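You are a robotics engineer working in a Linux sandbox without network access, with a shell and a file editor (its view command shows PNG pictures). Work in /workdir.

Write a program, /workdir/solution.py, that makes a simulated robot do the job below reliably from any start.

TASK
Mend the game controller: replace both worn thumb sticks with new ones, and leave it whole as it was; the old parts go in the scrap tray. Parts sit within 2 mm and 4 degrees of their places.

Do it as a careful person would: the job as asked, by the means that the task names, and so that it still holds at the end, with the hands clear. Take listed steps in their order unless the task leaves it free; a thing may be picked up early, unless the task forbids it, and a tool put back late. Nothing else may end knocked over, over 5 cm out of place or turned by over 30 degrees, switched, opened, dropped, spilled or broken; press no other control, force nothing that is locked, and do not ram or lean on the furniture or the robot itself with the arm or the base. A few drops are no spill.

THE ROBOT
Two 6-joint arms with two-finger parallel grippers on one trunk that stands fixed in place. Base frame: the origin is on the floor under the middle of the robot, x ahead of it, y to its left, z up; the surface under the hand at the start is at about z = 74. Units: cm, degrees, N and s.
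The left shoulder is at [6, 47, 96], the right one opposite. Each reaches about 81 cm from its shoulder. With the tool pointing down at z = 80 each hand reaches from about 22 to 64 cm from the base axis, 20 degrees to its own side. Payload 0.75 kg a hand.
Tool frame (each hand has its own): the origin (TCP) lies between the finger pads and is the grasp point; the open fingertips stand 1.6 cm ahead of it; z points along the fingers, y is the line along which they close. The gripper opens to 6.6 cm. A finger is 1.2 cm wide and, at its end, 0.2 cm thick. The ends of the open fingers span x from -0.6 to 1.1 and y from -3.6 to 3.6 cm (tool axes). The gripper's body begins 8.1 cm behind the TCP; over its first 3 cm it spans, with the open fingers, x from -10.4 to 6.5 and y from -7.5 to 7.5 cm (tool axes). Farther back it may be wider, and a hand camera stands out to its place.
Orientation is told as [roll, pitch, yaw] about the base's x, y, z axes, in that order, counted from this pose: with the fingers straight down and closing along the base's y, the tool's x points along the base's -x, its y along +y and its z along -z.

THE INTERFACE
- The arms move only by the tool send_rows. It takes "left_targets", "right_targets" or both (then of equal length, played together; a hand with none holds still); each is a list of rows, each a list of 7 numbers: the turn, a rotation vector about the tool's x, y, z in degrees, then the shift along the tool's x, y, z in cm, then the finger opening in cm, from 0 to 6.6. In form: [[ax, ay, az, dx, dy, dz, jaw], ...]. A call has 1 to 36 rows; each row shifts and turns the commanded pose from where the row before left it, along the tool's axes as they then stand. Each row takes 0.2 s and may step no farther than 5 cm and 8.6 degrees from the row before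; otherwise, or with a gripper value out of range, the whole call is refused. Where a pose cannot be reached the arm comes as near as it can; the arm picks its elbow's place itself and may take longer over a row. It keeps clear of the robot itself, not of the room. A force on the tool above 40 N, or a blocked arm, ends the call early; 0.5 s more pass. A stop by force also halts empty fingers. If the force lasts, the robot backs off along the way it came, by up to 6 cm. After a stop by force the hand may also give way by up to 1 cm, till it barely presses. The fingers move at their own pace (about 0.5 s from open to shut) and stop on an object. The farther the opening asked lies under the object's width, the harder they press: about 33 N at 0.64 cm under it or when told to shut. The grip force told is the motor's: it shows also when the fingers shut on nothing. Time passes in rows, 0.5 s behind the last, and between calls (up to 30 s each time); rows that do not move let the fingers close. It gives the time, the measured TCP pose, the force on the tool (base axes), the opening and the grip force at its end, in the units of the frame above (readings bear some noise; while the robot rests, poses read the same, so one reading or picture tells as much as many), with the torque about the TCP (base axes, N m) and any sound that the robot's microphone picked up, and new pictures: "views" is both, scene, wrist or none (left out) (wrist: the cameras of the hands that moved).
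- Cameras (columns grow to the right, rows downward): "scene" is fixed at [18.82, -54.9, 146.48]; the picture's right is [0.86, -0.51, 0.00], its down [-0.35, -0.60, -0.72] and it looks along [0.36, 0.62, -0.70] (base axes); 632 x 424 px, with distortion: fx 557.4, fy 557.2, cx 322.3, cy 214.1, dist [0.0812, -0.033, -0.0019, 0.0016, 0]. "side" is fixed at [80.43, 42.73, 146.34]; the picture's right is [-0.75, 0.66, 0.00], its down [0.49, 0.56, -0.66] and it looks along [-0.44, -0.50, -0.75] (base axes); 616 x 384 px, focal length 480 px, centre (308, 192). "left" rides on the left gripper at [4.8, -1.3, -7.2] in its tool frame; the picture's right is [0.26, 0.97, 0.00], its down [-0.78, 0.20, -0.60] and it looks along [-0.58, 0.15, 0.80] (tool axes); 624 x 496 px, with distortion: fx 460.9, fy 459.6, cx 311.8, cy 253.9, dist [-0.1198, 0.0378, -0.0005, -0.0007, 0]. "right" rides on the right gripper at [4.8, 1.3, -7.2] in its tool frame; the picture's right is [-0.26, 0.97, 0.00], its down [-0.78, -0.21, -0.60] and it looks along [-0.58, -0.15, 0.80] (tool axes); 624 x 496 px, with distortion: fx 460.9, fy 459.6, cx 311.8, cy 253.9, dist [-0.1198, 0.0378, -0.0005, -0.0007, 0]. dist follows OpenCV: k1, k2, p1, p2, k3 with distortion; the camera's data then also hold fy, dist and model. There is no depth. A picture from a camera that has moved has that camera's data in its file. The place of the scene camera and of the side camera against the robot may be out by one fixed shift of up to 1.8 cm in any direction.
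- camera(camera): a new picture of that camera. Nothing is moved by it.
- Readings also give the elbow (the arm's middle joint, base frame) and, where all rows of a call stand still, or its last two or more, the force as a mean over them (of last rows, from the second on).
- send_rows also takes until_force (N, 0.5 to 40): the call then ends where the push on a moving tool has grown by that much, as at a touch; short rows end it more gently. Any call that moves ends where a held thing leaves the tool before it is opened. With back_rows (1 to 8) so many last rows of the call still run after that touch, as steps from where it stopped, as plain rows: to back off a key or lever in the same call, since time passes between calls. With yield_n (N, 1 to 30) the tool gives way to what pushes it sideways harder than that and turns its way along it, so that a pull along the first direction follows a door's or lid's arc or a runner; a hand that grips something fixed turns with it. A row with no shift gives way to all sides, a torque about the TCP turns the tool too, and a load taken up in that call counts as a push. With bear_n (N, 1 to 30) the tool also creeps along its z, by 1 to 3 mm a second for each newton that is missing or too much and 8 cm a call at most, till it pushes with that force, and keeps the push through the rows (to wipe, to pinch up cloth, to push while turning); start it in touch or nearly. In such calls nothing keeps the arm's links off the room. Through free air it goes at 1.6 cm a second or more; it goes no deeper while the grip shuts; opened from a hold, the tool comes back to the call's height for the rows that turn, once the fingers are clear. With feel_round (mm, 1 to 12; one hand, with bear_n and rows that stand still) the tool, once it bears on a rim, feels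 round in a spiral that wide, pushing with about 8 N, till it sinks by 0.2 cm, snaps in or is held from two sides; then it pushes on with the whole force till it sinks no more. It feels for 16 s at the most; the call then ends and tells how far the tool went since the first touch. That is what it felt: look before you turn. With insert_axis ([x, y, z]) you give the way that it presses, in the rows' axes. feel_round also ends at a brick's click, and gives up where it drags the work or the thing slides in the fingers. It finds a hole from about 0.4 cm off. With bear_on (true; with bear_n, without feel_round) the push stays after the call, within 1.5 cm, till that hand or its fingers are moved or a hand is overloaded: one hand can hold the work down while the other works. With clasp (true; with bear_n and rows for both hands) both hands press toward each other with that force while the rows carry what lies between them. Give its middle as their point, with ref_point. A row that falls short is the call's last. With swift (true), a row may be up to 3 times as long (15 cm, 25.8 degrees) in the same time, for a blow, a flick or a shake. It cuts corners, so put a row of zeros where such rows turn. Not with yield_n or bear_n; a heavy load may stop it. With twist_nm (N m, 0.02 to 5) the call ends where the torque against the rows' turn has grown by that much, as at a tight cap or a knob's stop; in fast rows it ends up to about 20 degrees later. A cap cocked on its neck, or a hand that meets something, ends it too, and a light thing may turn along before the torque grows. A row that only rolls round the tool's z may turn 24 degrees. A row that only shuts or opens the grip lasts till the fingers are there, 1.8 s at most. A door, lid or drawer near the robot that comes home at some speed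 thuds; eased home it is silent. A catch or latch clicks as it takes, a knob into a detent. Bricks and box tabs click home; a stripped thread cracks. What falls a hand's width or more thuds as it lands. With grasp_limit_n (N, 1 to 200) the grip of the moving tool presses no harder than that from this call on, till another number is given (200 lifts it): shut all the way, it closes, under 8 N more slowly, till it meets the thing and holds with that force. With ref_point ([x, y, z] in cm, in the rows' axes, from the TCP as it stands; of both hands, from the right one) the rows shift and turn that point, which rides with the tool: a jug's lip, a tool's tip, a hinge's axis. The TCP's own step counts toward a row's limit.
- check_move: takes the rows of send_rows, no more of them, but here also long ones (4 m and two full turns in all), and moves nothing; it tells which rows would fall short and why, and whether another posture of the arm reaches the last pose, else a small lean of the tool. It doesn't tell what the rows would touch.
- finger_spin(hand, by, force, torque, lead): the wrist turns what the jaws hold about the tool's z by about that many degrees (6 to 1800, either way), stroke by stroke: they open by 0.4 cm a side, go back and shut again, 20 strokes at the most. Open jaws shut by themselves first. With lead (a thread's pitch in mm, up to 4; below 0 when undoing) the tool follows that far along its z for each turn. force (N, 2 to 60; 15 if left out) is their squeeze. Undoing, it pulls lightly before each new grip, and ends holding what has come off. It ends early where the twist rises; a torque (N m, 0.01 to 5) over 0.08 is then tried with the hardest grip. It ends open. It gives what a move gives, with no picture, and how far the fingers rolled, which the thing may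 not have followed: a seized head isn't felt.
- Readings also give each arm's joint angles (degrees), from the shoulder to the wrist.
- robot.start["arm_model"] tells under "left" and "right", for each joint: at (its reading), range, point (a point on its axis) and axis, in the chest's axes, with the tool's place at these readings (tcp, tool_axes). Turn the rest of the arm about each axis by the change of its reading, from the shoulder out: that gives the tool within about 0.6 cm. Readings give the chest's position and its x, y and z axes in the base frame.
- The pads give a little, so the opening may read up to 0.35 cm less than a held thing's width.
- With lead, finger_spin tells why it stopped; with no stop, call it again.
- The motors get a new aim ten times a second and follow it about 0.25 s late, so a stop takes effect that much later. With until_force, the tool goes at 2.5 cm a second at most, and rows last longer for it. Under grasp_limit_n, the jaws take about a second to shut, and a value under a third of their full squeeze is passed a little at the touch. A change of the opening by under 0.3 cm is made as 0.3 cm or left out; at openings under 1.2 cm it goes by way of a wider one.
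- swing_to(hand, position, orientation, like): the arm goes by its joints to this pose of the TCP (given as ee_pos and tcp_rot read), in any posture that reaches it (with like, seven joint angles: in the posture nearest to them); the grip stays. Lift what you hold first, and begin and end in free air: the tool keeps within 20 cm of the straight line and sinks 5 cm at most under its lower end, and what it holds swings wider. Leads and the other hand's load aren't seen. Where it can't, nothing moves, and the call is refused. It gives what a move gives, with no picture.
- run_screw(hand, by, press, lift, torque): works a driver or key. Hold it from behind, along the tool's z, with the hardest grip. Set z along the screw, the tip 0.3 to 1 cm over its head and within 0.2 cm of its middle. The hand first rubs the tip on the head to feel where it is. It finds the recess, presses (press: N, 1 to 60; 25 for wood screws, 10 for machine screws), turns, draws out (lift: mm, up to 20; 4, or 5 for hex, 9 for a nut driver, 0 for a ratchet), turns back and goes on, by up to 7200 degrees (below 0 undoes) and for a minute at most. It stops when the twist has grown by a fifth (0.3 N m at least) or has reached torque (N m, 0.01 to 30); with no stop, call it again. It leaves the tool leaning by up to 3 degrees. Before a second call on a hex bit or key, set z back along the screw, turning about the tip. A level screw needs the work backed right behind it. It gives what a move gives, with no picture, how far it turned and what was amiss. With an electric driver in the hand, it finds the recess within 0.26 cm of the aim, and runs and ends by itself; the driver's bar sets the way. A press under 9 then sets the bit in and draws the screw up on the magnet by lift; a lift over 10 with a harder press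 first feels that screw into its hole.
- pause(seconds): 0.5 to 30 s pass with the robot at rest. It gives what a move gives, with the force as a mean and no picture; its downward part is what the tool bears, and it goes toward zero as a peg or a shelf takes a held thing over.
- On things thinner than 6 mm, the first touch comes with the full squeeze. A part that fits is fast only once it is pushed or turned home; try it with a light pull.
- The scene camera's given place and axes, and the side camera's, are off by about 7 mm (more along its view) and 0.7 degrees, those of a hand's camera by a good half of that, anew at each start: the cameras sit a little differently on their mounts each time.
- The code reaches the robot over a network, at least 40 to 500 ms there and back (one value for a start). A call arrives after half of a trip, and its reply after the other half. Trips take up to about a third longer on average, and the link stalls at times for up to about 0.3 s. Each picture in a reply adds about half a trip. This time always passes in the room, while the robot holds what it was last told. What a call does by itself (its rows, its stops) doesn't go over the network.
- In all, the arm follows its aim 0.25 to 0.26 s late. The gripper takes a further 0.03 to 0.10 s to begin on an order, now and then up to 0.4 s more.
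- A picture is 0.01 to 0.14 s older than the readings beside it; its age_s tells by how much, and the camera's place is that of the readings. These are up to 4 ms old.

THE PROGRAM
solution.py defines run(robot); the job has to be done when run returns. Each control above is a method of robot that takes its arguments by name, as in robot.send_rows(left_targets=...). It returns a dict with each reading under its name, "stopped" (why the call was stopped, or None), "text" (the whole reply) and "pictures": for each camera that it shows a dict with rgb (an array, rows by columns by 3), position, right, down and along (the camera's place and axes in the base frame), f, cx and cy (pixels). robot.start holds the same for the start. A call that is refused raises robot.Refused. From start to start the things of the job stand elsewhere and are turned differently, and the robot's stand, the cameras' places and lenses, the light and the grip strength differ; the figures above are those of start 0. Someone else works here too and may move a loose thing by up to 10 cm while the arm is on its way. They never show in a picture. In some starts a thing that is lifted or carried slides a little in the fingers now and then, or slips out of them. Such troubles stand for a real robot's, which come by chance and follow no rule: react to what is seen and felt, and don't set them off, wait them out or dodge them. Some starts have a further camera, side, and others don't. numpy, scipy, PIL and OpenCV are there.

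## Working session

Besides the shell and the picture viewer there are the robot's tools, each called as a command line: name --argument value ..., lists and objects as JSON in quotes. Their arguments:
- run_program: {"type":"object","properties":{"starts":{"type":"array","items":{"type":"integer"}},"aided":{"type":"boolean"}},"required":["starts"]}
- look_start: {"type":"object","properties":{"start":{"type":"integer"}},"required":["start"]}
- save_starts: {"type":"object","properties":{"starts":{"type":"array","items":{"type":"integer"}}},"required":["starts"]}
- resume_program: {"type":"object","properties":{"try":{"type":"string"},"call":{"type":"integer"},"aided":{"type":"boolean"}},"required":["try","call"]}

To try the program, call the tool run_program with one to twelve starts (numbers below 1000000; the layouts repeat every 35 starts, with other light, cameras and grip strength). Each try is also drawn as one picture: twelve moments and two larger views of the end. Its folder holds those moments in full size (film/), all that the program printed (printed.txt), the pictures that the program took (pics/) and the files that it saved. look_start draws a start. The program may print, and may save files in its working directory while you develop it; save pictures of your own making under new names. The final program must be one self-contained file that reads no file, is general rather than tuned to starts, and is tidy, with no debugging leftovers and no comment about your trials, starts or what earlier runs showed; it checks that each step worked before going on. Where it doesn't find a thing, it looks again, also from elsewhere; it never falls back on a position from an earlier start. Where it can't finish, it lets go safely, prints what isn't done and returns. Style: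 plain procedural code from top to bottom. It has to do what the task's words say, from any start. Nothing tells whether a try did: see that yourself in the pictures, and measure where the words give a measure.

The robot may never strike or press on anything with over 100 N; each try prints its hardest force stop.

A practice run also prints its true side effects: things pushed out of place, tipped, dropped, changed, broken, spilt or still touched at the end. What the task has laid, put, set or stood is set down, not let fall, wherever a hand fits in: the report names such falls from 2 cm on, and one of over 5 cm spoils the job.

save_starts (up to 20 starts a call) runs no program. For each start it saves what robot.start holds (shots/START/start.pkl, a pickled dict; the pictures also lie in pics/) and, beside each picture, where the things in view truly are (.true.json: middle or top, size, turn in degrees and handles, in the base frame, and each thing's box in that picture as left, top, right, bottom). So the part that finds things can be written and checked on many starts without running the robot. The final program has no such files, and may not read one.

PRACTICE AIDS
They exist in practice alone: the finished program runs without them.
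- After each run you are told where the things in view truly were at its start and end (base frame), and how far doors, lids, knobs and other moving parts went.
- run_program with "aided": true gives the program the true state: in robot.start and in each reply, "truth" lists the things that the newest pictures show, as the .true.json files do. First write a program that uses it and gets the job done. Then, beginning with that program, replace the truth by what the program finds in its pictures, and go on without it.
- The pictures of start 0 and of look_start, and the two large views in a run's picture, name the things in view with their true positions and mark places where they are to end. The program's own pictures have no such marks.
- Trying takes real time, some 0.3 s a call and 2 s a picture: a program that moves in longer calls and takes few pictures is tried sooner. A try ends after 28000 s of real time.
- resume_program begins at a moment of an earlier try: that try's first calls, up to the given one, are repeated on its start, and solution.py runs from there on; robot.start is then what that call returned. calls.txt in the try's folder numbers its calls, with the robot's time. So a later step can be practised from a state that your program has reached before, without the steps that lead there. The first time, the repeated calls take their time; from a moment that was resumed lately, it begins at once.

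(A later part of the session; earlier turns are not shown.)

```bash
cd /workdir && ls && wc -l src/*.py && cat m4.py && cat main.py && cat mk.sh
```

```text
ba.py
dev.py
dv.py
e1.py
e10.py
e11.py
e12.py
e13.py
e14.py
e2.py
e20.py
e3.py
e4.py
e5.py
e6.py
e7.py
e8.py
e9.py
hold.pkl
lay.py
lg.sh
lib11.py
log.txt
m2.py
m3.py
m4.py
main.py
main_job.py
md.py
mk.sh
mont.py
mot0.py
pics
runs
shots
sm.py
solution.py
src
src_v1
src_v2
start0
sub.py
summ.py
t1.py
t10.py
t11.py
t12.py
t13.py
t14.py
t15.py
t16.py
t17.py
t18.py
t19.py
t2.py
t20.py
t21.py
t22.py
t23.py
t24.py
t25.py
t26.py
t27.py
t28.py
t3.py
t4.py
t5.py
t6.py
t7.py
t8.py
t9.py
tmp8.pkl
v
vis0.py
worn.pkl
  162 src/a_geo.py
  153 src/b_vis.py
   96 src/c_parts.py
  156 src/d_mot.py
  155 src/e_look.py
  147 src/f_plan.py
  373 src/g_act.py
  275 src/h_job.py
   76 src/z_dev.py
 1593 total

def pull(n, limit=0.45):
    start = where("left"); c = S["caught"]
    move("left", raised(start, 0.2), step=0.1, touching=True)
    for k in range(n):
        if S["caught"] < c or where("left")[2, 3] - start[2, 3] > limit: break
        slide("left", 0.25)
    say("   PULLED k", k, "rise %.2f" % (where("left")[2, 3] - start[2, 3]), "F", push("left"), "popped", S["caught"] < c)
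    return S["caught"] < c
def rock(axis, angles):
    c = S["caught"]; aim = S["left"]["aim"]; p = where("left")[:3, 3]; W = S["lying"]["controller"]
    for a in angles:
        if S["caught"] < c: break
        R = turn(W[:3, :3] @ (np.array(axis) * a))
        send("left", [frame(R, p - R @ p) @ aim] * 2 + [aim] * 2)
        say("   ROCK", axis, a, "popped", S["caught"] < c, S["reply"]["left_ft_torque"])
def trial(label, f):
    say("TRIAL", label); c = S["caught"]
    hold(); grasp("left", "worn 2", fitting_grip("worn 2")); G = where("left")
    f()
    say("RESULT", label, S["caught"] < c); take_picture("left"); truth("game", "worn")
    move("left", G, touching=True, step=0.3)
    if S["caught"] < c:
        slide("left", -0.4)
        if S["caught"] < c: feel(10, 3)
        say("   BACK", press_home(c))
    release("left", 4.4)
def run(robot):
    restore(Proxy(robot), BLOB); S["quiet"] = 1; S["caught"] = 1
    trial("straight", lambda: pull(9))
    trial("rock x", lambda: pull(3, 0.1) or rock((1, 0, 0), (2, -2, 4, -4, 6, -6)))
    trial("rock y", lambda: pull(3, 0.1) or rock((0, 1, 0), (2, -2, 4, -4, 6, -6)))
    trial("twist", lambda: pull(3, 0.1) or rock((0, 0, 1), (2, -2, 4, -4, 6, -6)))
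    shove("right", 30 - push("right"))
    trial("push 30", lambda: pull(9))
    trial("push 4", lambda: (shove("right", 4 - push("right")), pull(9)))


def attempt(step, *arguments):
    """Do a step; after a mishap, put things right and try it again."""
    for tries in range(8):
        try:
            if tries:
                recover()
            step(*arguments)
            return True
        except Trouble as trouble:
            print(trouble); say("TROUBLE", trouble); take_picture("left"); truth("")
    return False


def run(robot):
    robot = Proxy(robot)
    if "BLOB" in globals():
        first = restore(robot, BLOB)["next"]
    else:
        begin(robot); first = 0
    for k, (words, *step) in list(enumerate(STEPS))[first:LAST]:
        say("=====", k, words); S["step"] = k
        if not attempt(*step):
            print("Not done:", words)
            break
        save("s%d" % (k + 1), next=k + 1)
    if S["holding"]:
        let_go()
    for hand in HANDS:
        travel(hand, REST[hand], 6.6)
LAST = 99
#!/bin/bash
# mk.sh main.py [state.pkl] : dev build
cd /workdir
cat src/[a-y]_*.py src/z_dev.py $1 > solution.py
if [ -n "$2" ]; then python3 - "$2" >> solution.py <<'P'
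import sys,pickle,base64
s,k=pickle.load(open(sys.argv[1],'rb'));s.pop('log',None)
print('BLOB=%r'%base64.b64encode(pickle.dumps((s,k))))
P
fi
python3 -c "import solution"
```

```bash
cd /workdir && cat src/a_geo.py src/b_vis.py
```

```text
"""Replace both thumb sticks of the game controller.

The left hand works while the right hand holds the controller by a handle. Every part is
found by fitting its edges in the hand cameras. A hand's pose is that of the point between
its fingertips, with z up along the hand and y along the closing line. Units: cm, degrees, N.
"""
from functools import cache

import cv2
import numpy as np
from numpy.linalg import inv, norm

TABLE = 74.0
HANDS = ("left", "right")
SHOULDER = {"left": np.array([6.0, 47, 96]), "right": np.array([6.0, -47, 96])}
S = {}


class Trouble(Exception):
    """A step could not be done."""


# ---------------------------------------------------------------- geometry

def turn(vector):
    return cv2.Rodrigues(np.radians(np.array(vector, float)))[0]


def rotvec(R):
    return np.degrees(cv2.Rodrigues(R[:3, :3])[0][:, 0])


def frame(R=np.eye(3), p=(0, 0, 0)):
    T = np.eye(4)
    T[:3, :3], T[:3, 3] = R, p
    return T


def pose(x=0.0, y=0.0, z=0.0, yaw=0.0, pitch=0.0, roll=0.0):
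    """A positive pitch leans the z axis toward the pose's own +x."""
    return frame(turn([0, 0, yaw]) @ turn([roll, 0, 0]) @ turn([0, pitch, 0]), (x, y, z))


def carry(T, points):
    return np.asarray(points, float) @ T[:3, :3].T + T[:3, 3]


def gap(A, B):
    """Turn and shift from A to B, in base axes."""
    return np.r_[rotvec(B[:3, :3] @ A[:3, :3].T), B[:3, 3] - A[:3, 3]]


def moved(A, d):
    return frame(turn(d[:3]) @ A[:3, :3], A[:3, 3] + d[3:])


def raised(A, dz):
    return pose(z=dz) @ A


def wrap(angle):
    return (angle + 180) % 360 - 180


def lean_to(v):
    """The level rotation vector that takes the vertical to v."""
    axis = np.array([-v[1], v[0], 0])
    return axis / max(norm(axis), 1e-9) * np.degrees(np.arctan2(norm(axis), v[2]))


def lean_of(T):
    return lean_to(T[:3, 2])


def tilt_of(T):
    return np.degrees(np.arctan2(norm(T[:2, 2]), T[2, 2]))


def toppled(T):
    return tilt_of(T) > 60


def yaw_of(T):
    R = turn(-lean_of(T)) @ T[:3, :3]
    return np.degrees(np.arctan2(R[1, 0], R[0, 0]))


def level(T, z):
    return pose(T[0, 3], T[1, 3], z, yaw_of(T))


def apart(A, B):
    return norm(A[:2, 3] - B[:2, 3])


def twisted(A, B):
    return abs(wrap(yaw_of(A) - yaw_of(B)))


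TIP = frame(np.diag([-1.0, 1, -1]), (0.36, 0, 1.55))


# ---------------------------------------------------------------- reach and room

def posture(hand, G):
    """The arm at a hand pose: the span from shoulder to wrist, the six joint angles, and how
    the hand turns and shifts for one degree of each joint."""
    v = carry(G, (0.36, 0, 21.55)) - SHOULDER[hand]
    span = norm(v)
    up, out = np.array([0, 0, 1.0]), v * (1, 1, 0) / norm(v[:2])
    side = np.array([-out[1], out[0], 0])
    upper, fore = 30.6, 30.0
    rise = np.arccos(min((span ** 2 + upper ** 2 - fore ** 2) / (2 * span * upper), 1)) + np.arcsin(v[2] / span)
    elbow = upper * (np.cos(rise) * out + np.sin(rise) * up)
    forearm = (v - elbow) / norm(v - elbow)
    R = np.array([forearm[2] * out - (forearm @ out) * up, side, forearm]) @ G[:3, :3] @ TIP[:3, :3]
    roll = np.arctan2(R[1, 2], R[0, 2])
    R = turn([0, 0, -np.degrees(roll)]) @ R
    angles = np.degrees([np.arctan2(v[1], v[0]), -rise, rise - np.arcsin(forearm[2]),
                         roll, np.arctan2(R[0, 2], R[2, 2]), np.arctan2(R[1, 0], R[1, 1])])
    axes = np.array([up, side, side, forearm, turn(forearm * angles[3]) @ side, -G[:3, 2]])
    levers = G[:3, 3] - SHOULDER[hand] - [0 * v, 0 * v, elbow, v, v, v]
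    return span, angles, np.c_[axes, np.radians(np.cross(axes, levers))].T


def box(x0, x1, y0, y1, z0, z1):
    return np.array([[x0, y0, z0], [x1, y1, z1]], float)


def finger_boxes(jaw):
    boxes = []
    cuts = (-0.05, 0.4, 0.9, 1.5, 2.2, 3.2, 4.5, 6.5, 9.6)
    for z0, z1 in zip(cuts, cuts[1:]):
        half, inner, outer = min(0.5 + 0.34 * z1, 3), jaw / 2 + 0.09 * min(z0, 5), jaw / 2 + 0.22 + 0.4 * z1
        boxes += [box(-half, half, inner, outer, z0, z1), box(-half, half, -outer, -inner, z0, z1)]
    return boxes


def hand_boxes(jaw):
    return [box(-2.4, 3.1, -7.5, 7.5, 9.6, 12.8), box(-6.2, -2.4, -2.4, 2.4, 7.8, 11.3),
            box(3, 10.8, -2.5, 2.5, 11.5, 16), box(-3, 3.7, -3.3, 3.3, 12.8, 25), *finger_boxes(jaw)]


def box_points(boxes, step=2.0):
    grids = [np.meshgrid(*[np.linspace(a, b, int((b - a) / step) + 2) for a, b in B.T]) for B in boxes]
    return np.concatenate([np.stack(g, -1).reshape(-1, 3) for g in grids])


@cache
def hand_points(jaw):
    return box_points(hand_boxes(jaw))


def clearance(points, obstacles):
    """Least distance, up to 4, from the points to a list of (pose, box); negative inside."""
    least, points = 4.0, points.T.copy()
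    for T, B in obstacles:
        local = T[:3, :3].T @ (points - T[:3, 3:])
        d = np.maximum(B[0, :, None] - local, local - B[1, :, None])
        if d.max(0).min() < least:
            least = min(least, np.min(norm(np.maximum(d, 0), axis=0) + np.minimum(d.max(0), 0)))
    return least


# ---------------------------------------------------------------- edge models
# An edge point is a row: place (3), direction (3), colour weights (3), facing (1). Across
# the edge, from its left to its right seen from above, the weighted log colour rises.
# Facing 1 shows only where that wall faces the camera, -1 only where it does not.

BRIGHTER = np.ones(3) / 3


def outline(x, y, z, length, width, radius, colour, facing=0, step=0.2):
    rows = []
    a, b = length / 2 - radius, width / 2 - radius
    for k, (sx, sy) in enumerate(((1, 1), (-1, 1), (-1, -1), (1, -1))):
        n = round(radius * np.pi / 2 / step)
        for t in (k + (np.arange(n) + 0.5) / max(n, 1)) * np.pi / 2:
            rows.append([sx * a + radius * np.cos(t), sy * b + radius * np.sin(t), -np.sin(t), np.cos(t)])
        nx, ny = ((0, 1), (-1, 0), (0, -1), (1, 0))[k]
        half = b if nx else a
        n = round(2 * half / step)
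        for t in ((np.arange(n) + 0.5) / max(n, 1) * 2 - 1) * half:
            rows.append([nx * length / 2 + abs(ny) * t, ny * width / 2 + abs(nx) * t, -ny, nx])
    return np.array([[x + u, y + v, z, du, dv, 0, *colour, facing] for u, v, du, dv in rows])


def circle(x, y, z, radius, colour, facing=0, step=0.2):
    return outline(x, y, z, 2 * radius, 2 * radius, radius, colour, facing, step)


def segment(a, b, n, colour=BRIGHTER):
    a, b = np.array(a, float), np.array(b, float)
    return np.array([[*(a + t * (b - a)), *((b - a) / norm(b - a)), *colour, 0] for t in (np.arange(n) + 0.5) / n])


def finger_edges(jaw):
    g = jaw / 2
    one = np.r_[segment((-0.4, g, 0), (0.4, g, 0), 10),
                segment((0.545, g + 0.014, 0.15), (1.522, g + 0.282, 3), 24),
                segment((-0.905, g + 1.054, 2), (-0.514, g + 0.246, 0.1), 20)]
    return np.r_[one, one * [1, -1, 1, -1, 1, -1, 1, 1, 1, 1]]


# ---------------------------------------------------------------- pictures

def camera_pose(picture):
    u, _, v = np.linalg.svd(np.c_[picture["right"], picture["down"], picture["along"]])
    return frame(u @ v, picture["position"])


def project(picture, points):
    z = np.maximum(points[..., 2], 0.3)
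    x, y = points[..., 0] / z, points[..., 1] / z
    k1, k2, p1, p2, k3 = picture.get("dist", np.zeros(5))
    r2 = np.minimum(x * x + y * y, 1.5)
    g = 1 + r2 * (k1 + r2 * (k2 + r2 * k3))
    u = x * g + 2 * p1 * x * y + p2 * (r2 + 2 * x * x)
    v = y * g + p1 * (r2 + 2 * y * y) + 2 * p2 * x * y
    return np.stack([picture["f"] * u + picture["cx"], picture.get("fy", picture["f"]) * v + picture["cy"]], -1)


def sample(image, uv):
    uv = uv.astype(np.float32)
    return cv2.remap(image, uv[..., 0], uv[..., 1], cv2.INTER_LINEAR, borderMode=cv2.BORDER_REPLICATE)


def log_image(picture):
    if "log" not in picture:
        picture["log"] = np.log(cv2.GaussianBlur(picture["rgb"].astype(np.float32), (0, 0), 0.8) + 25)
    return picture["log"]


def inside(picture, uv, margin=4):
    height, width = picture["rgb"].shape[:2]
    return np.all((uv > margin) & (uv < [width - 1 - margin, height - 1 - margin]), -1)


def hidden(points, solids):
    """Which points (camera axes) lie behind one of the (pose, box) solids."""
    result = np.zeros(len(points), bool)
    for T, B in solids:
        eye = inv(T)[:3, 3]
        ray = carry(inv(T), points) - eye
        t = (B[:, None] - eye) / np.where(abs(ray) < 1e-9, 1e-9, ray)
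        enter, leave = t.min(0).max(1), t.max(0).min(1)
        result |= (enter < leave) & (enter > 0) & (enter < 0.995) & (leave < 0.999)
    return result


def showing(picture, T, edges, solids):
    """The edge points that the camera can see, the part standing at T in its axes."""
    outward = np.c_[edges[:, 4], -edges[:, 3]]
    faces = np.sum((inv(T)[:2, 3] - edges[:, :2]) * outward, 1)
    points = carry(T, edges[:, :3])
    return (faces * edges[:, 9] >= 0) & inside(picture, project(picture, points)) & ~hidden(points, solids)


def edge_pixels(picture, poses, edges):
    """Pixel and pixel direction of each edge point, for each of the poses."""
    points = np.einsum("kij,nj->kni", poses[:, :3, :3], edges[:, :3]) + poses[:, None, :3, 3]
    uv = project(picture, points)
    along = project(picture, points + 0.01 * np.einsum("kij,nj->kni", poses[:, :3, :3], edges[:, 3:6])) - uv
    return uv, along / (norm(along, axis=2, keepdims=True) + 1e-12)


def edge_scores(picture, poses, edges, blur):
    """How well the picture's gradients agree with the edges, for each of the poses."""
    image = cv2.GaussianBlur(log_image(picture), (0, 0), blur)
    uv, along = edge_pixels(picture, np.array(poses), edges)
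    gx, gy = (np.einsum("knc,nc->kn", sample(cv2.Sobel(image, -1, *d, scale=blur / 8), uv), edges[:, 6:9])
              for d in ((1, 0), (0, 1)))
    across = gy * along[..., 0] - gx * along[..., 1]
    stray = abs(gx * along[..., 0] + gy * along[..., 1])
    return np.mean(np.clip((across - stray) / 0.1, -0.3, 1) * inside(picture, uv), 1)


def nearest_edges(picture, T, edges, radius):
    """Search across each edge point. Gives the pixel found, the normal and whether it was found."""
    uv, along = (a[0] for a in edge_pixels(picture, T[None], edges))
    normal = np.c_[-along[:, 1], along[:, 0]]
    s = np.arange(-radius - 2, radius + 3.0)
    line = uv[:, None] + s[None, :, None] * normal[:, None]
    profile = sum(np.einsum("nsc,nc->ns", sample(log_image(picture), line + o * along[:, None]), edges[:, 6:9])
                  for o in (-1.2, 0, 1.2)) / 3
    slope = (profile[:, 2:] - profile[:, :-2]) / 2
    before, middle, after = slope[:, :-2], slope[:, 1:-1], slope[:, 2:]
    peak = (middle >= before) & (middle > after) & (middle > 0.02)
    worth = peak * np.sqrt(abs(middle)) * np.exp(-0.5 * (s[2:-2] / radius) ** 2)
    best = np.arange(len(edges)), worth.argmax(1)
    bend = np.minimum(before[best] - 2 * middle[best] + after[best], -1e-9)
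    offset = s[2:-2][best[1]] + np.clip(0.5 * (before[best] - after[best]) / bend, -1, 1)
    return uv + offset[:, None] * normal, normal, worth.max(1) > 0


def fit(picture, T, edges, solids=(), own=(), radii=(10, 6, 4, 3), spread=(8, 8, 8, 3, 3, 3)):
    """Refine a part's pose in camera axes. Gives the pose, the points that fit and the points in view."""
    start, prior, good, count = T, np.diag(1 / np.array(spread, float) ** 2), 0, 0
    steps = [frame(turn(d[:3]), d[3:]) for d in 1e-4 * np.eye(6)]
    for radius in radii:
        seen = edges[showing(picture, T, edges, [*solids, *((T, B) for B in own)])]
        count = len(seen)
        if count < 8:
            return T, 0, count
        pixel, normal, found = nearest_edges(picture, T, seen, radius)
        for scale in np.maximum(radius / np.arange(1, 5), 0.6):
            miss = [np.sum((project(picture, carry(T @ D, seen[:, :3])) - pixel) * normal, 1)
                    for D in (np.eye(4), *steps)]
            J = (np.array(miss[1:]) - miss[0]).T / 1e-4
            weight = found / (1 + (miss[0] / scale) ** 2) ** 2
            pull = prior @ gap(np.eye(4), inv(start) @ T)
            d = -np.linalg.solve(J.T @ (J * weight[:, None]) + prior, J.T @ (weight * miss[0]) + pull)
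            T = T @ frame(turn(d[:3]), d[3:])
        good = int(np.sum(found & (abs(miss[0]) < 1.2)))
    return T, good, count
```

```bash
cd /workdir && cat src/c_parts.py src/d_mot.py
```

```text
# ---------------------------------------------------------------- the parts
# Each part's origin is the middle of its underside. The controller's is under the middle of
# its faceplate, with x toward the four buttons and y away from the handles.

SEAT = {"controller": pose(), "plate": pose(z=1.4), "retainer": pose(0, -0.3, 1.33),
        "worn 1": pose(2.3, -0.3, 1.42), "worn 2": pose(-2.3, -0.3, 1.42),
        "new 1": pose(2.3, -0.3, 1.42), "new 2": pose(-2.3, -0.3, 1.42)}
WORN, NEW = ("worn 1", "worn 2"), ("new 1", "new 2")
DIAMOND = ((0.8, 0), (-0.8, 0), (0, 0.8), (0, -0.8))


def plate_edges(z):
    cross = np.r_[outline(-5.295, 0.2, z + 0.1, 2, 0.69, 0.1, BRIGHTER), outline(-5.295, 0.2, z + 0.1, 0.69, 2, 0.1, BRIGHTER)]
    return np.concatenate([
        outline(0, 0, z, 14, 5.42, 1.625, (0, 0, -1)),
        cross[abs(cross[:, :2] - (-5.295, 0.2)).max(1) > 0.45],
        *(circle(x, -0.295, z, 1.135, BRIGHTER) for x in (-2.3, 2.3)),
        *(circle(5.28 + x, 0.19 + y, z + 0.12, 0.39, BRIGHTER) for x, y in DIAMOND),
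        *(outline(x, 1.673, z + 0.05, 0.78, 0.327, 0.16, BRIGHTER) for x in (-0.8, 0.8))])


def board_edges():
    return np.concatenate([
        outline(0, 0, 1.373, 13.46, 4.89, 1.35, (0.6, -1, 0.4)),
        outline(0, 1.688, 1.374, 0.99, 0.99, 0.02, (-0.6, 1, -0.4)),
        *(circle(end + x, 0.197 + y, 1.3, 0.315, (-1, 0, 0), step=0.15) for end in (-5.29, 5.29) for x, y in DIAMOND)])


def retainer_edges():
    return np.concatenate([
        outline(0, 0, 0.8, 8.37, 3.735, 0.245, (-1, 0, 0.4)),
        *(outline(x, 0, 0.8, 1.99, 1.99, 0.3, (1, 0, -0.3)) for x in (-2.3, 2.3))])


def stick_edges(base, cap):
    wall = (0, 0, -1)
    return np.concatenate([
        outline(0, 0, 0.5, 2.61, 2.41, 0.22, base, -1, 0.1), outline(0, 0, 0.5, 2.61, 2.41, 0.22, wall, 1, 0.1),
        outline(0, 0, 0, 2.61, 2.41, 0.22, base, 1, 0.1),
        circle(0, 0, 2.39, 0.92, cap, -1, 0.1), circle(0, 0, 2.07, 0.92, wall, 1, 0.1)])


def silhouette(eye, base, cap):
    """The outlines of a toppled stick's base and cap, as seen from the eye."""
    across = turn(lean_to(eye - (0, 0, 1)))[:, :2]
    pieces = [np.concatenate([outline(0, 0, z, size, size, radius, colour, step=0.1) for z in heights])
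              for heights, size, radius, colour in (((0, 0.5), 2.5, 0.15, base), ((2.07, 2.39), 1.84, 0.92, cap))]
    flat = [np.float32(piece[:, :3] @ across) for piece in pieces]
    hulls = [cv2.convexHull(points, returnPoints=False)[:, 0] for points in flat]
    rows = np.concatenate([segment(a[:3], b[:3], int(norm((b - a)[:3] @ across) / 0.15) + 1, a[6:9])
                           for piece, hull in zip(pieces, hulls) for a, b in zip(piece[hull], piece[np.roll(hull, -1)])])
    return rows[[all(cv2.pointPolygonTest(points[hull], p, True) < 0.02 for points, hull in zip(flat, hulls))
                 for p in rows[:, :3] @ across]]


def cap_edges(colour):
    return np.concatenate([np.r_[circle(x, -0.3, 3.79, 0.92, colour, -1, 0.1), circle(x, -0.3, 3.47, 0.92, -BRIGHTER, 1, 0.1)]
                           for x in (-2.3, 2.3)])


def tray_edges():
    return np.r_[outline(0, 0, 2.8, 13, 13, 1, (-1, 1, 0), -1), outline(0, 0, 0, 13, 13, 1, (-1, 1, 0), 1)]


def kind_of(name):
    return name.split()[0]


# The colour weights round a stick's base and round its cap.
STICK_COLOURS = {"new": ((0.5, 0.5, -1), (0.5, 0.5, -1)), "worn": ((1, 0, -1), (1, -2, 0)), "worn on board": ((-1, 1, 0), (-1, 0, 0))}
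EDGES = {"controller": plate_edges(2.5), "board": board_edges(), "plate": plate_edges(1.1), "retainer": retainer_edges(),
         "tray": tray_edges(), "caps on plate": cap_edges((-1.5, 0, 1.5)), "caps on retainer": cap_edges((1, 0, -1)),
         **{kind: stick_edges(*colours) for kind, colours in STICK_COLOURS.items()}}
LARGE = ("controller", "plate", "board", "tray")
KNOB = [box(-0.9, 0.9, -0.6, 0.6, 2.1, 2.39), box(-0.6, 0.6, -0.9, 0.9, 2.1, 2.39), box(-0.7, 0.7, -0.7, 0.7, 0.55, 1.3)]
STICK = [box(-1.3, 1.3, -1.2, 1.2, 0, 0.5), *KNOB]
SOLID = {"plate": [box(-7, 7, -2.7, 2.7, 0, 1.1)], "retainer": [box(-4.2, 4.2, -1.9, 1.9, 0, 0.8)], "new": STICK, "worn": STICK,
         "controller": [box(-7, 7, -2.7, 3.1, 0, 1.8), box(-7.4, -3.6, -7.9, -2.7, 0, 2.2), box(3.6, 7.4, -7.9, -2.7, 0, 2.2)],
         "tray": [box(-6.5, 6.5, -6.5, 6.5, -1, 0), box(-6.5, -6.1, -6.5, 6.5, 0, 2.8), box(6.1, 6.5, -6.5, 6.5, 0, 2.8),
                  box(-6.5, 6.5, -6.5, -6.1, 0, 2.8), box(-6.5, 6.5, 6.1, 6.5, 0, 2.8)]}

# The fingertips' height on a part, the opening to come with, and the opening once it is gripped.
GRIP = {"controller": (0.6, 6.6, 5.37), "plate": (0.5, 6.6, 5.32), "retainer": (0.35, 5.0, 3.61),
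        "new": (0.95, 4.4, 1.69), "worn": (0.95, 4.4, 1.69)}
HOLD = pose(5.7, -5, 1.0, 105, -40, 10)

# How far a part rises from its seat before it meets the sticks' caps, and its room round them.
GATE = {"plate": (0.97, 0.11), "retainer": (1.33, 0.06)}

# How a part stands out from the mat: colour weights, the height of that colour, its least and
# greatest extent, and the turns that its outline leaves open.
PATCH = {"controller": ((0, 0, 1), 2.5, (4.5, 12), (7, 16), (0, 180)), "plate": ((0, 0, 1), 1.1, (4.5, 12), (7, 16), (0, 180)),
         "retainer": ((0.5, 0, -0.5), 0.8, (3, 7), (5, 10), (0,)), "tray": ((0.5, -0.5, 0), 2, (11, 11), (16, 16), (0,)),
         "new": ((0, -0.7, 0.7), 1, (1.6, 1.6), (3.8, 5), (0, 90)), "worn": ((-0.6, 0, 0), 0.5, (1.8, 2), (3.8, 5), (0, 90))}


# ---------------------------------------------------------------- moving
# A joint rests off its aim by a steady sag, and sticks until the aim has crossed its play. Each
# row's aim leads by both, so that the hand moves straight. Both are learnt from the readings.

PLAY = np.array([0.22, 0.8, 0.42, 0.25, 0.2, 0.25])
STIFFNESS = np.array([430.0, 430, 430, 110, 110, 110])


def note(reply):
    S["reply"] = reply
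    for hand in HANDS:
        roll, pitch, yaw = (turn(v) for v in np.diag(reply[hand + "_tcp_rot"]))
        S[hand]["read"] = frame(yaw @ pitch @ roll @ TIP[:3, :3], reply[hand + "_ee_pos"]) @ TIP


def listen(reply):
    """What the microphone picked up. Each snap is a part that has caught, each pop one that has come loose."""
    heard = "".join(line for line in reply["text"].splitlines() if "heard" in line)
    S["caught"] += heard.count("snap") - heard.count("pop")
    return heard


def read(hand):
    return S[hand]["read"]


def where(hand, G=None):
    """The hand's pose, corrected by the tilt that its camera has shown."""
    G = read(hand) if G is None else G
    return frame(S[hand]["tilt"] @ G[:3, :3], G[:3, 3])


def opening(hand):
    return S["reply"][hand + "_gripper_width"]


def push(hand):
    return S["reply"][hand + "_contact_force"][2]


def between(hand, A, B, step):
    """Poses from A to B, turning the way round that keeps the wrist off its stop."""
    first, last = (turn([0, 0, -yaw_of(T)]) @ lean_of(T) for T in (A, B))
    paths = []
    for extra in (0, -360, 360):
        yaw = wrap(yaw_of(B) - yaw_of(A)) + extra
        n = int(max(norm(B[:3, 3] - A[:3, 3]) / step, (abs(yaw) + norm(last - first)) / 6)) + 1
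        paths.append([frame(turn([0, 0, yaw_of(A) + t * yaw]) @ turn(first + t * (last - first)),
                            A[:3, 3] + t * (B[:3, 3] - A[:3, 3])) for t in np.arange(1, n + 1) / n])
        spins = [posture(hand, G)[1][5] for G in [A, *paths[-1]]]
        if abs(np.diff(spins)).max() < 270:
            return paths[-1]
    return paths[0]


def send(hand, aims, **options):
    """Play rows through the aims. Gives what was heard."""
    arm, rows, heard = S[hand], [], ""
    for aim in aims:
        d = gap(arm["aim"], aim)
        n = int(max(norm(d[:3]) / 8, norm(d[3:]) / 4)) + 1
        for k in range(n):
            after = moved(arm["aim"], d / n)
            row = TIP @ inv(arm["aim"]) @ after @ inv(TIP)
            rows.append([*map(float, rotvec(row)), *map(float, row[:3, 3]), arm["jaw"]])
            arm["aim"] = after
    for k in range(0, len(rows), 36):
        reply = S["robot"].send_rows(**{hand + "_targets": rows[k:k + 36]}, **options)
        note(reply)
        heard += listen(reply)
        trace(hand, reply)  #DEV
        if "feel_round" not in options and (reply["stopped"] or "out of reach" in reply["text"]):
            for h in HANDS if reply["stopped"] else [hand]:
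                S[h]["aim"] = read(h)
            return heard + " stopped"
    return heard


def bend(hand, G, force):
    """How far the aim must lead the hand for it to push down with this force."""
    twists = posture(hand, G)[2]
    return twists @ (np.degrees(twists[5]) * -force / STIFFNESS)


def move(hand, *path, step=2.5, touching=False, flowing=False):
    """Take the hand along a path of poses, halting at each unless it is flowing. Gives what was heard."""
    arm = S[hand]
    G = read(hand)
    angles, side, aims = posture(hand, G)[1], arm["side"], []
    for target in path:
        for G in between(hand, G, frame(arm["tilt"].T @ target[:3, :3], target[:3, 3]), step):
            before = angles
            _, angles, twists = posture(hand, G)
            side = np.clip(side + wrap(angles - before) / 0.08, -1, 1)
            aims.append(moved(G, twists @ (arm["sag"] + arm["play"] * side)))
        if not flowing or target is path[-1]:
            aims.append(aims[-1])
    heard = send(hand, aims)
    arm["side"], arm["miss"] = side, np.zeros(6)
    if not touching and "stopped" not in heard:
        lead = arm["sag"] + arm["play"] * side
        if arm.pop("lost", False) or norm(G[:3, 3] - read(hand)[:3, 3]) > 0.9:
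            arm["aim"] = moved(read(hand), twists @ lead)
        error = wrap(posture(hand, arm["aim"])[1] - posture(hand, read(hand))[1]) - lead
        error = np.clip(error, -1, 1) * (abs(side) == 1)
        arm["sag"] = np.clip(arm["sag"] + 0.4 * error, -2.5, 2.5)
        arm["play"] = np.clip(arm["play"] + 0.15 * error * side, 0.3 * PLAY, 1.8 * PLAY)
    report(hand, path[-1], heard)  #DEV
    return heard


def approach(hand, G, stroke):
    """Come to G from below (stroke > 0) or above. Every joint ends sliding the same way each
    time, so the end place repeats to half a millimetre, and its miss is led the next time."""
    arm = S[hand]
    goal = frame(arm["tilt"].T @ G[:3, :3], G[:3, 3])
    twists = posture(hand, goal)[2]
    back = np.linalg.lstsq(twists, [0, 0, 0, 0, 0, stroke], rcond=0.02)[0]
    arm["side"] = np.where(back < -0.05, -1, 1)
    back, play = arm["side"] * np.maximum(abs(back), 0.4), arm["side"] * arm["play"]
    leads = [-back - play] * 3 + [play - back * t for t in (1, 0.75, 0.5, 0.25, 0, 0)]
    heard = send(hand, [moved(goal, arm["miss"] + twists @ (arm["sag"] + lead)) for lead in leads])
    arm["miss"] = arm["miss"] + [0.2, 0.2, 0.4, 0.5, 0.5, 0.5] * np.clip(gap(where(hand), G), -0.5, 0.5)
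    report(hand, G, heard)  #DEV
    return heard


def slide(hand, dz):
    """Go on up or down from the present aim."""
    n = int(abs(dz) / 0.4) + 1
    return send(hand, [raised(S[hand]["aim"], dz * min(k / n, 1)) for k in range(1, n + 2)])


def shove(hand, force):
    """Add to the hand's downward push."""
    A, d = S[hand]["aim"], bend(hand, read(hand), force)
    return send(hand, [moved(A, d * k / 3) for k in (1, 2, 3, 3)])


def feel(force, width):
    """The left hand bears on its part and feels round for the opening. That moves its aim, and may
    end the other hand's push, so the aims are then reckoned anew from the readings."""
    axis = -TIP[:3, :3] @ where("left")[2, :3]
    before = push("right")
    heard = send("left", [S["left"]["aim"]] * 4, bear_n=force, feel_round=width, insert_axis=axis.tolist())
    for hand in HANDS if push("right") < before - 8 else ["left"]:
        G = read(hand)
        S[hand].update(aim=moved(G, posture(hand, G)[2] @ S[hand]["sag"] + bend(hand, G, push(hand))), lost=True)
    return heard


def set_jaw(hand, jaw, **options):
    S[hand]["jaw"] = jaw
    return send(hand, [S[hand]["aim"]] * 3, **options)
```

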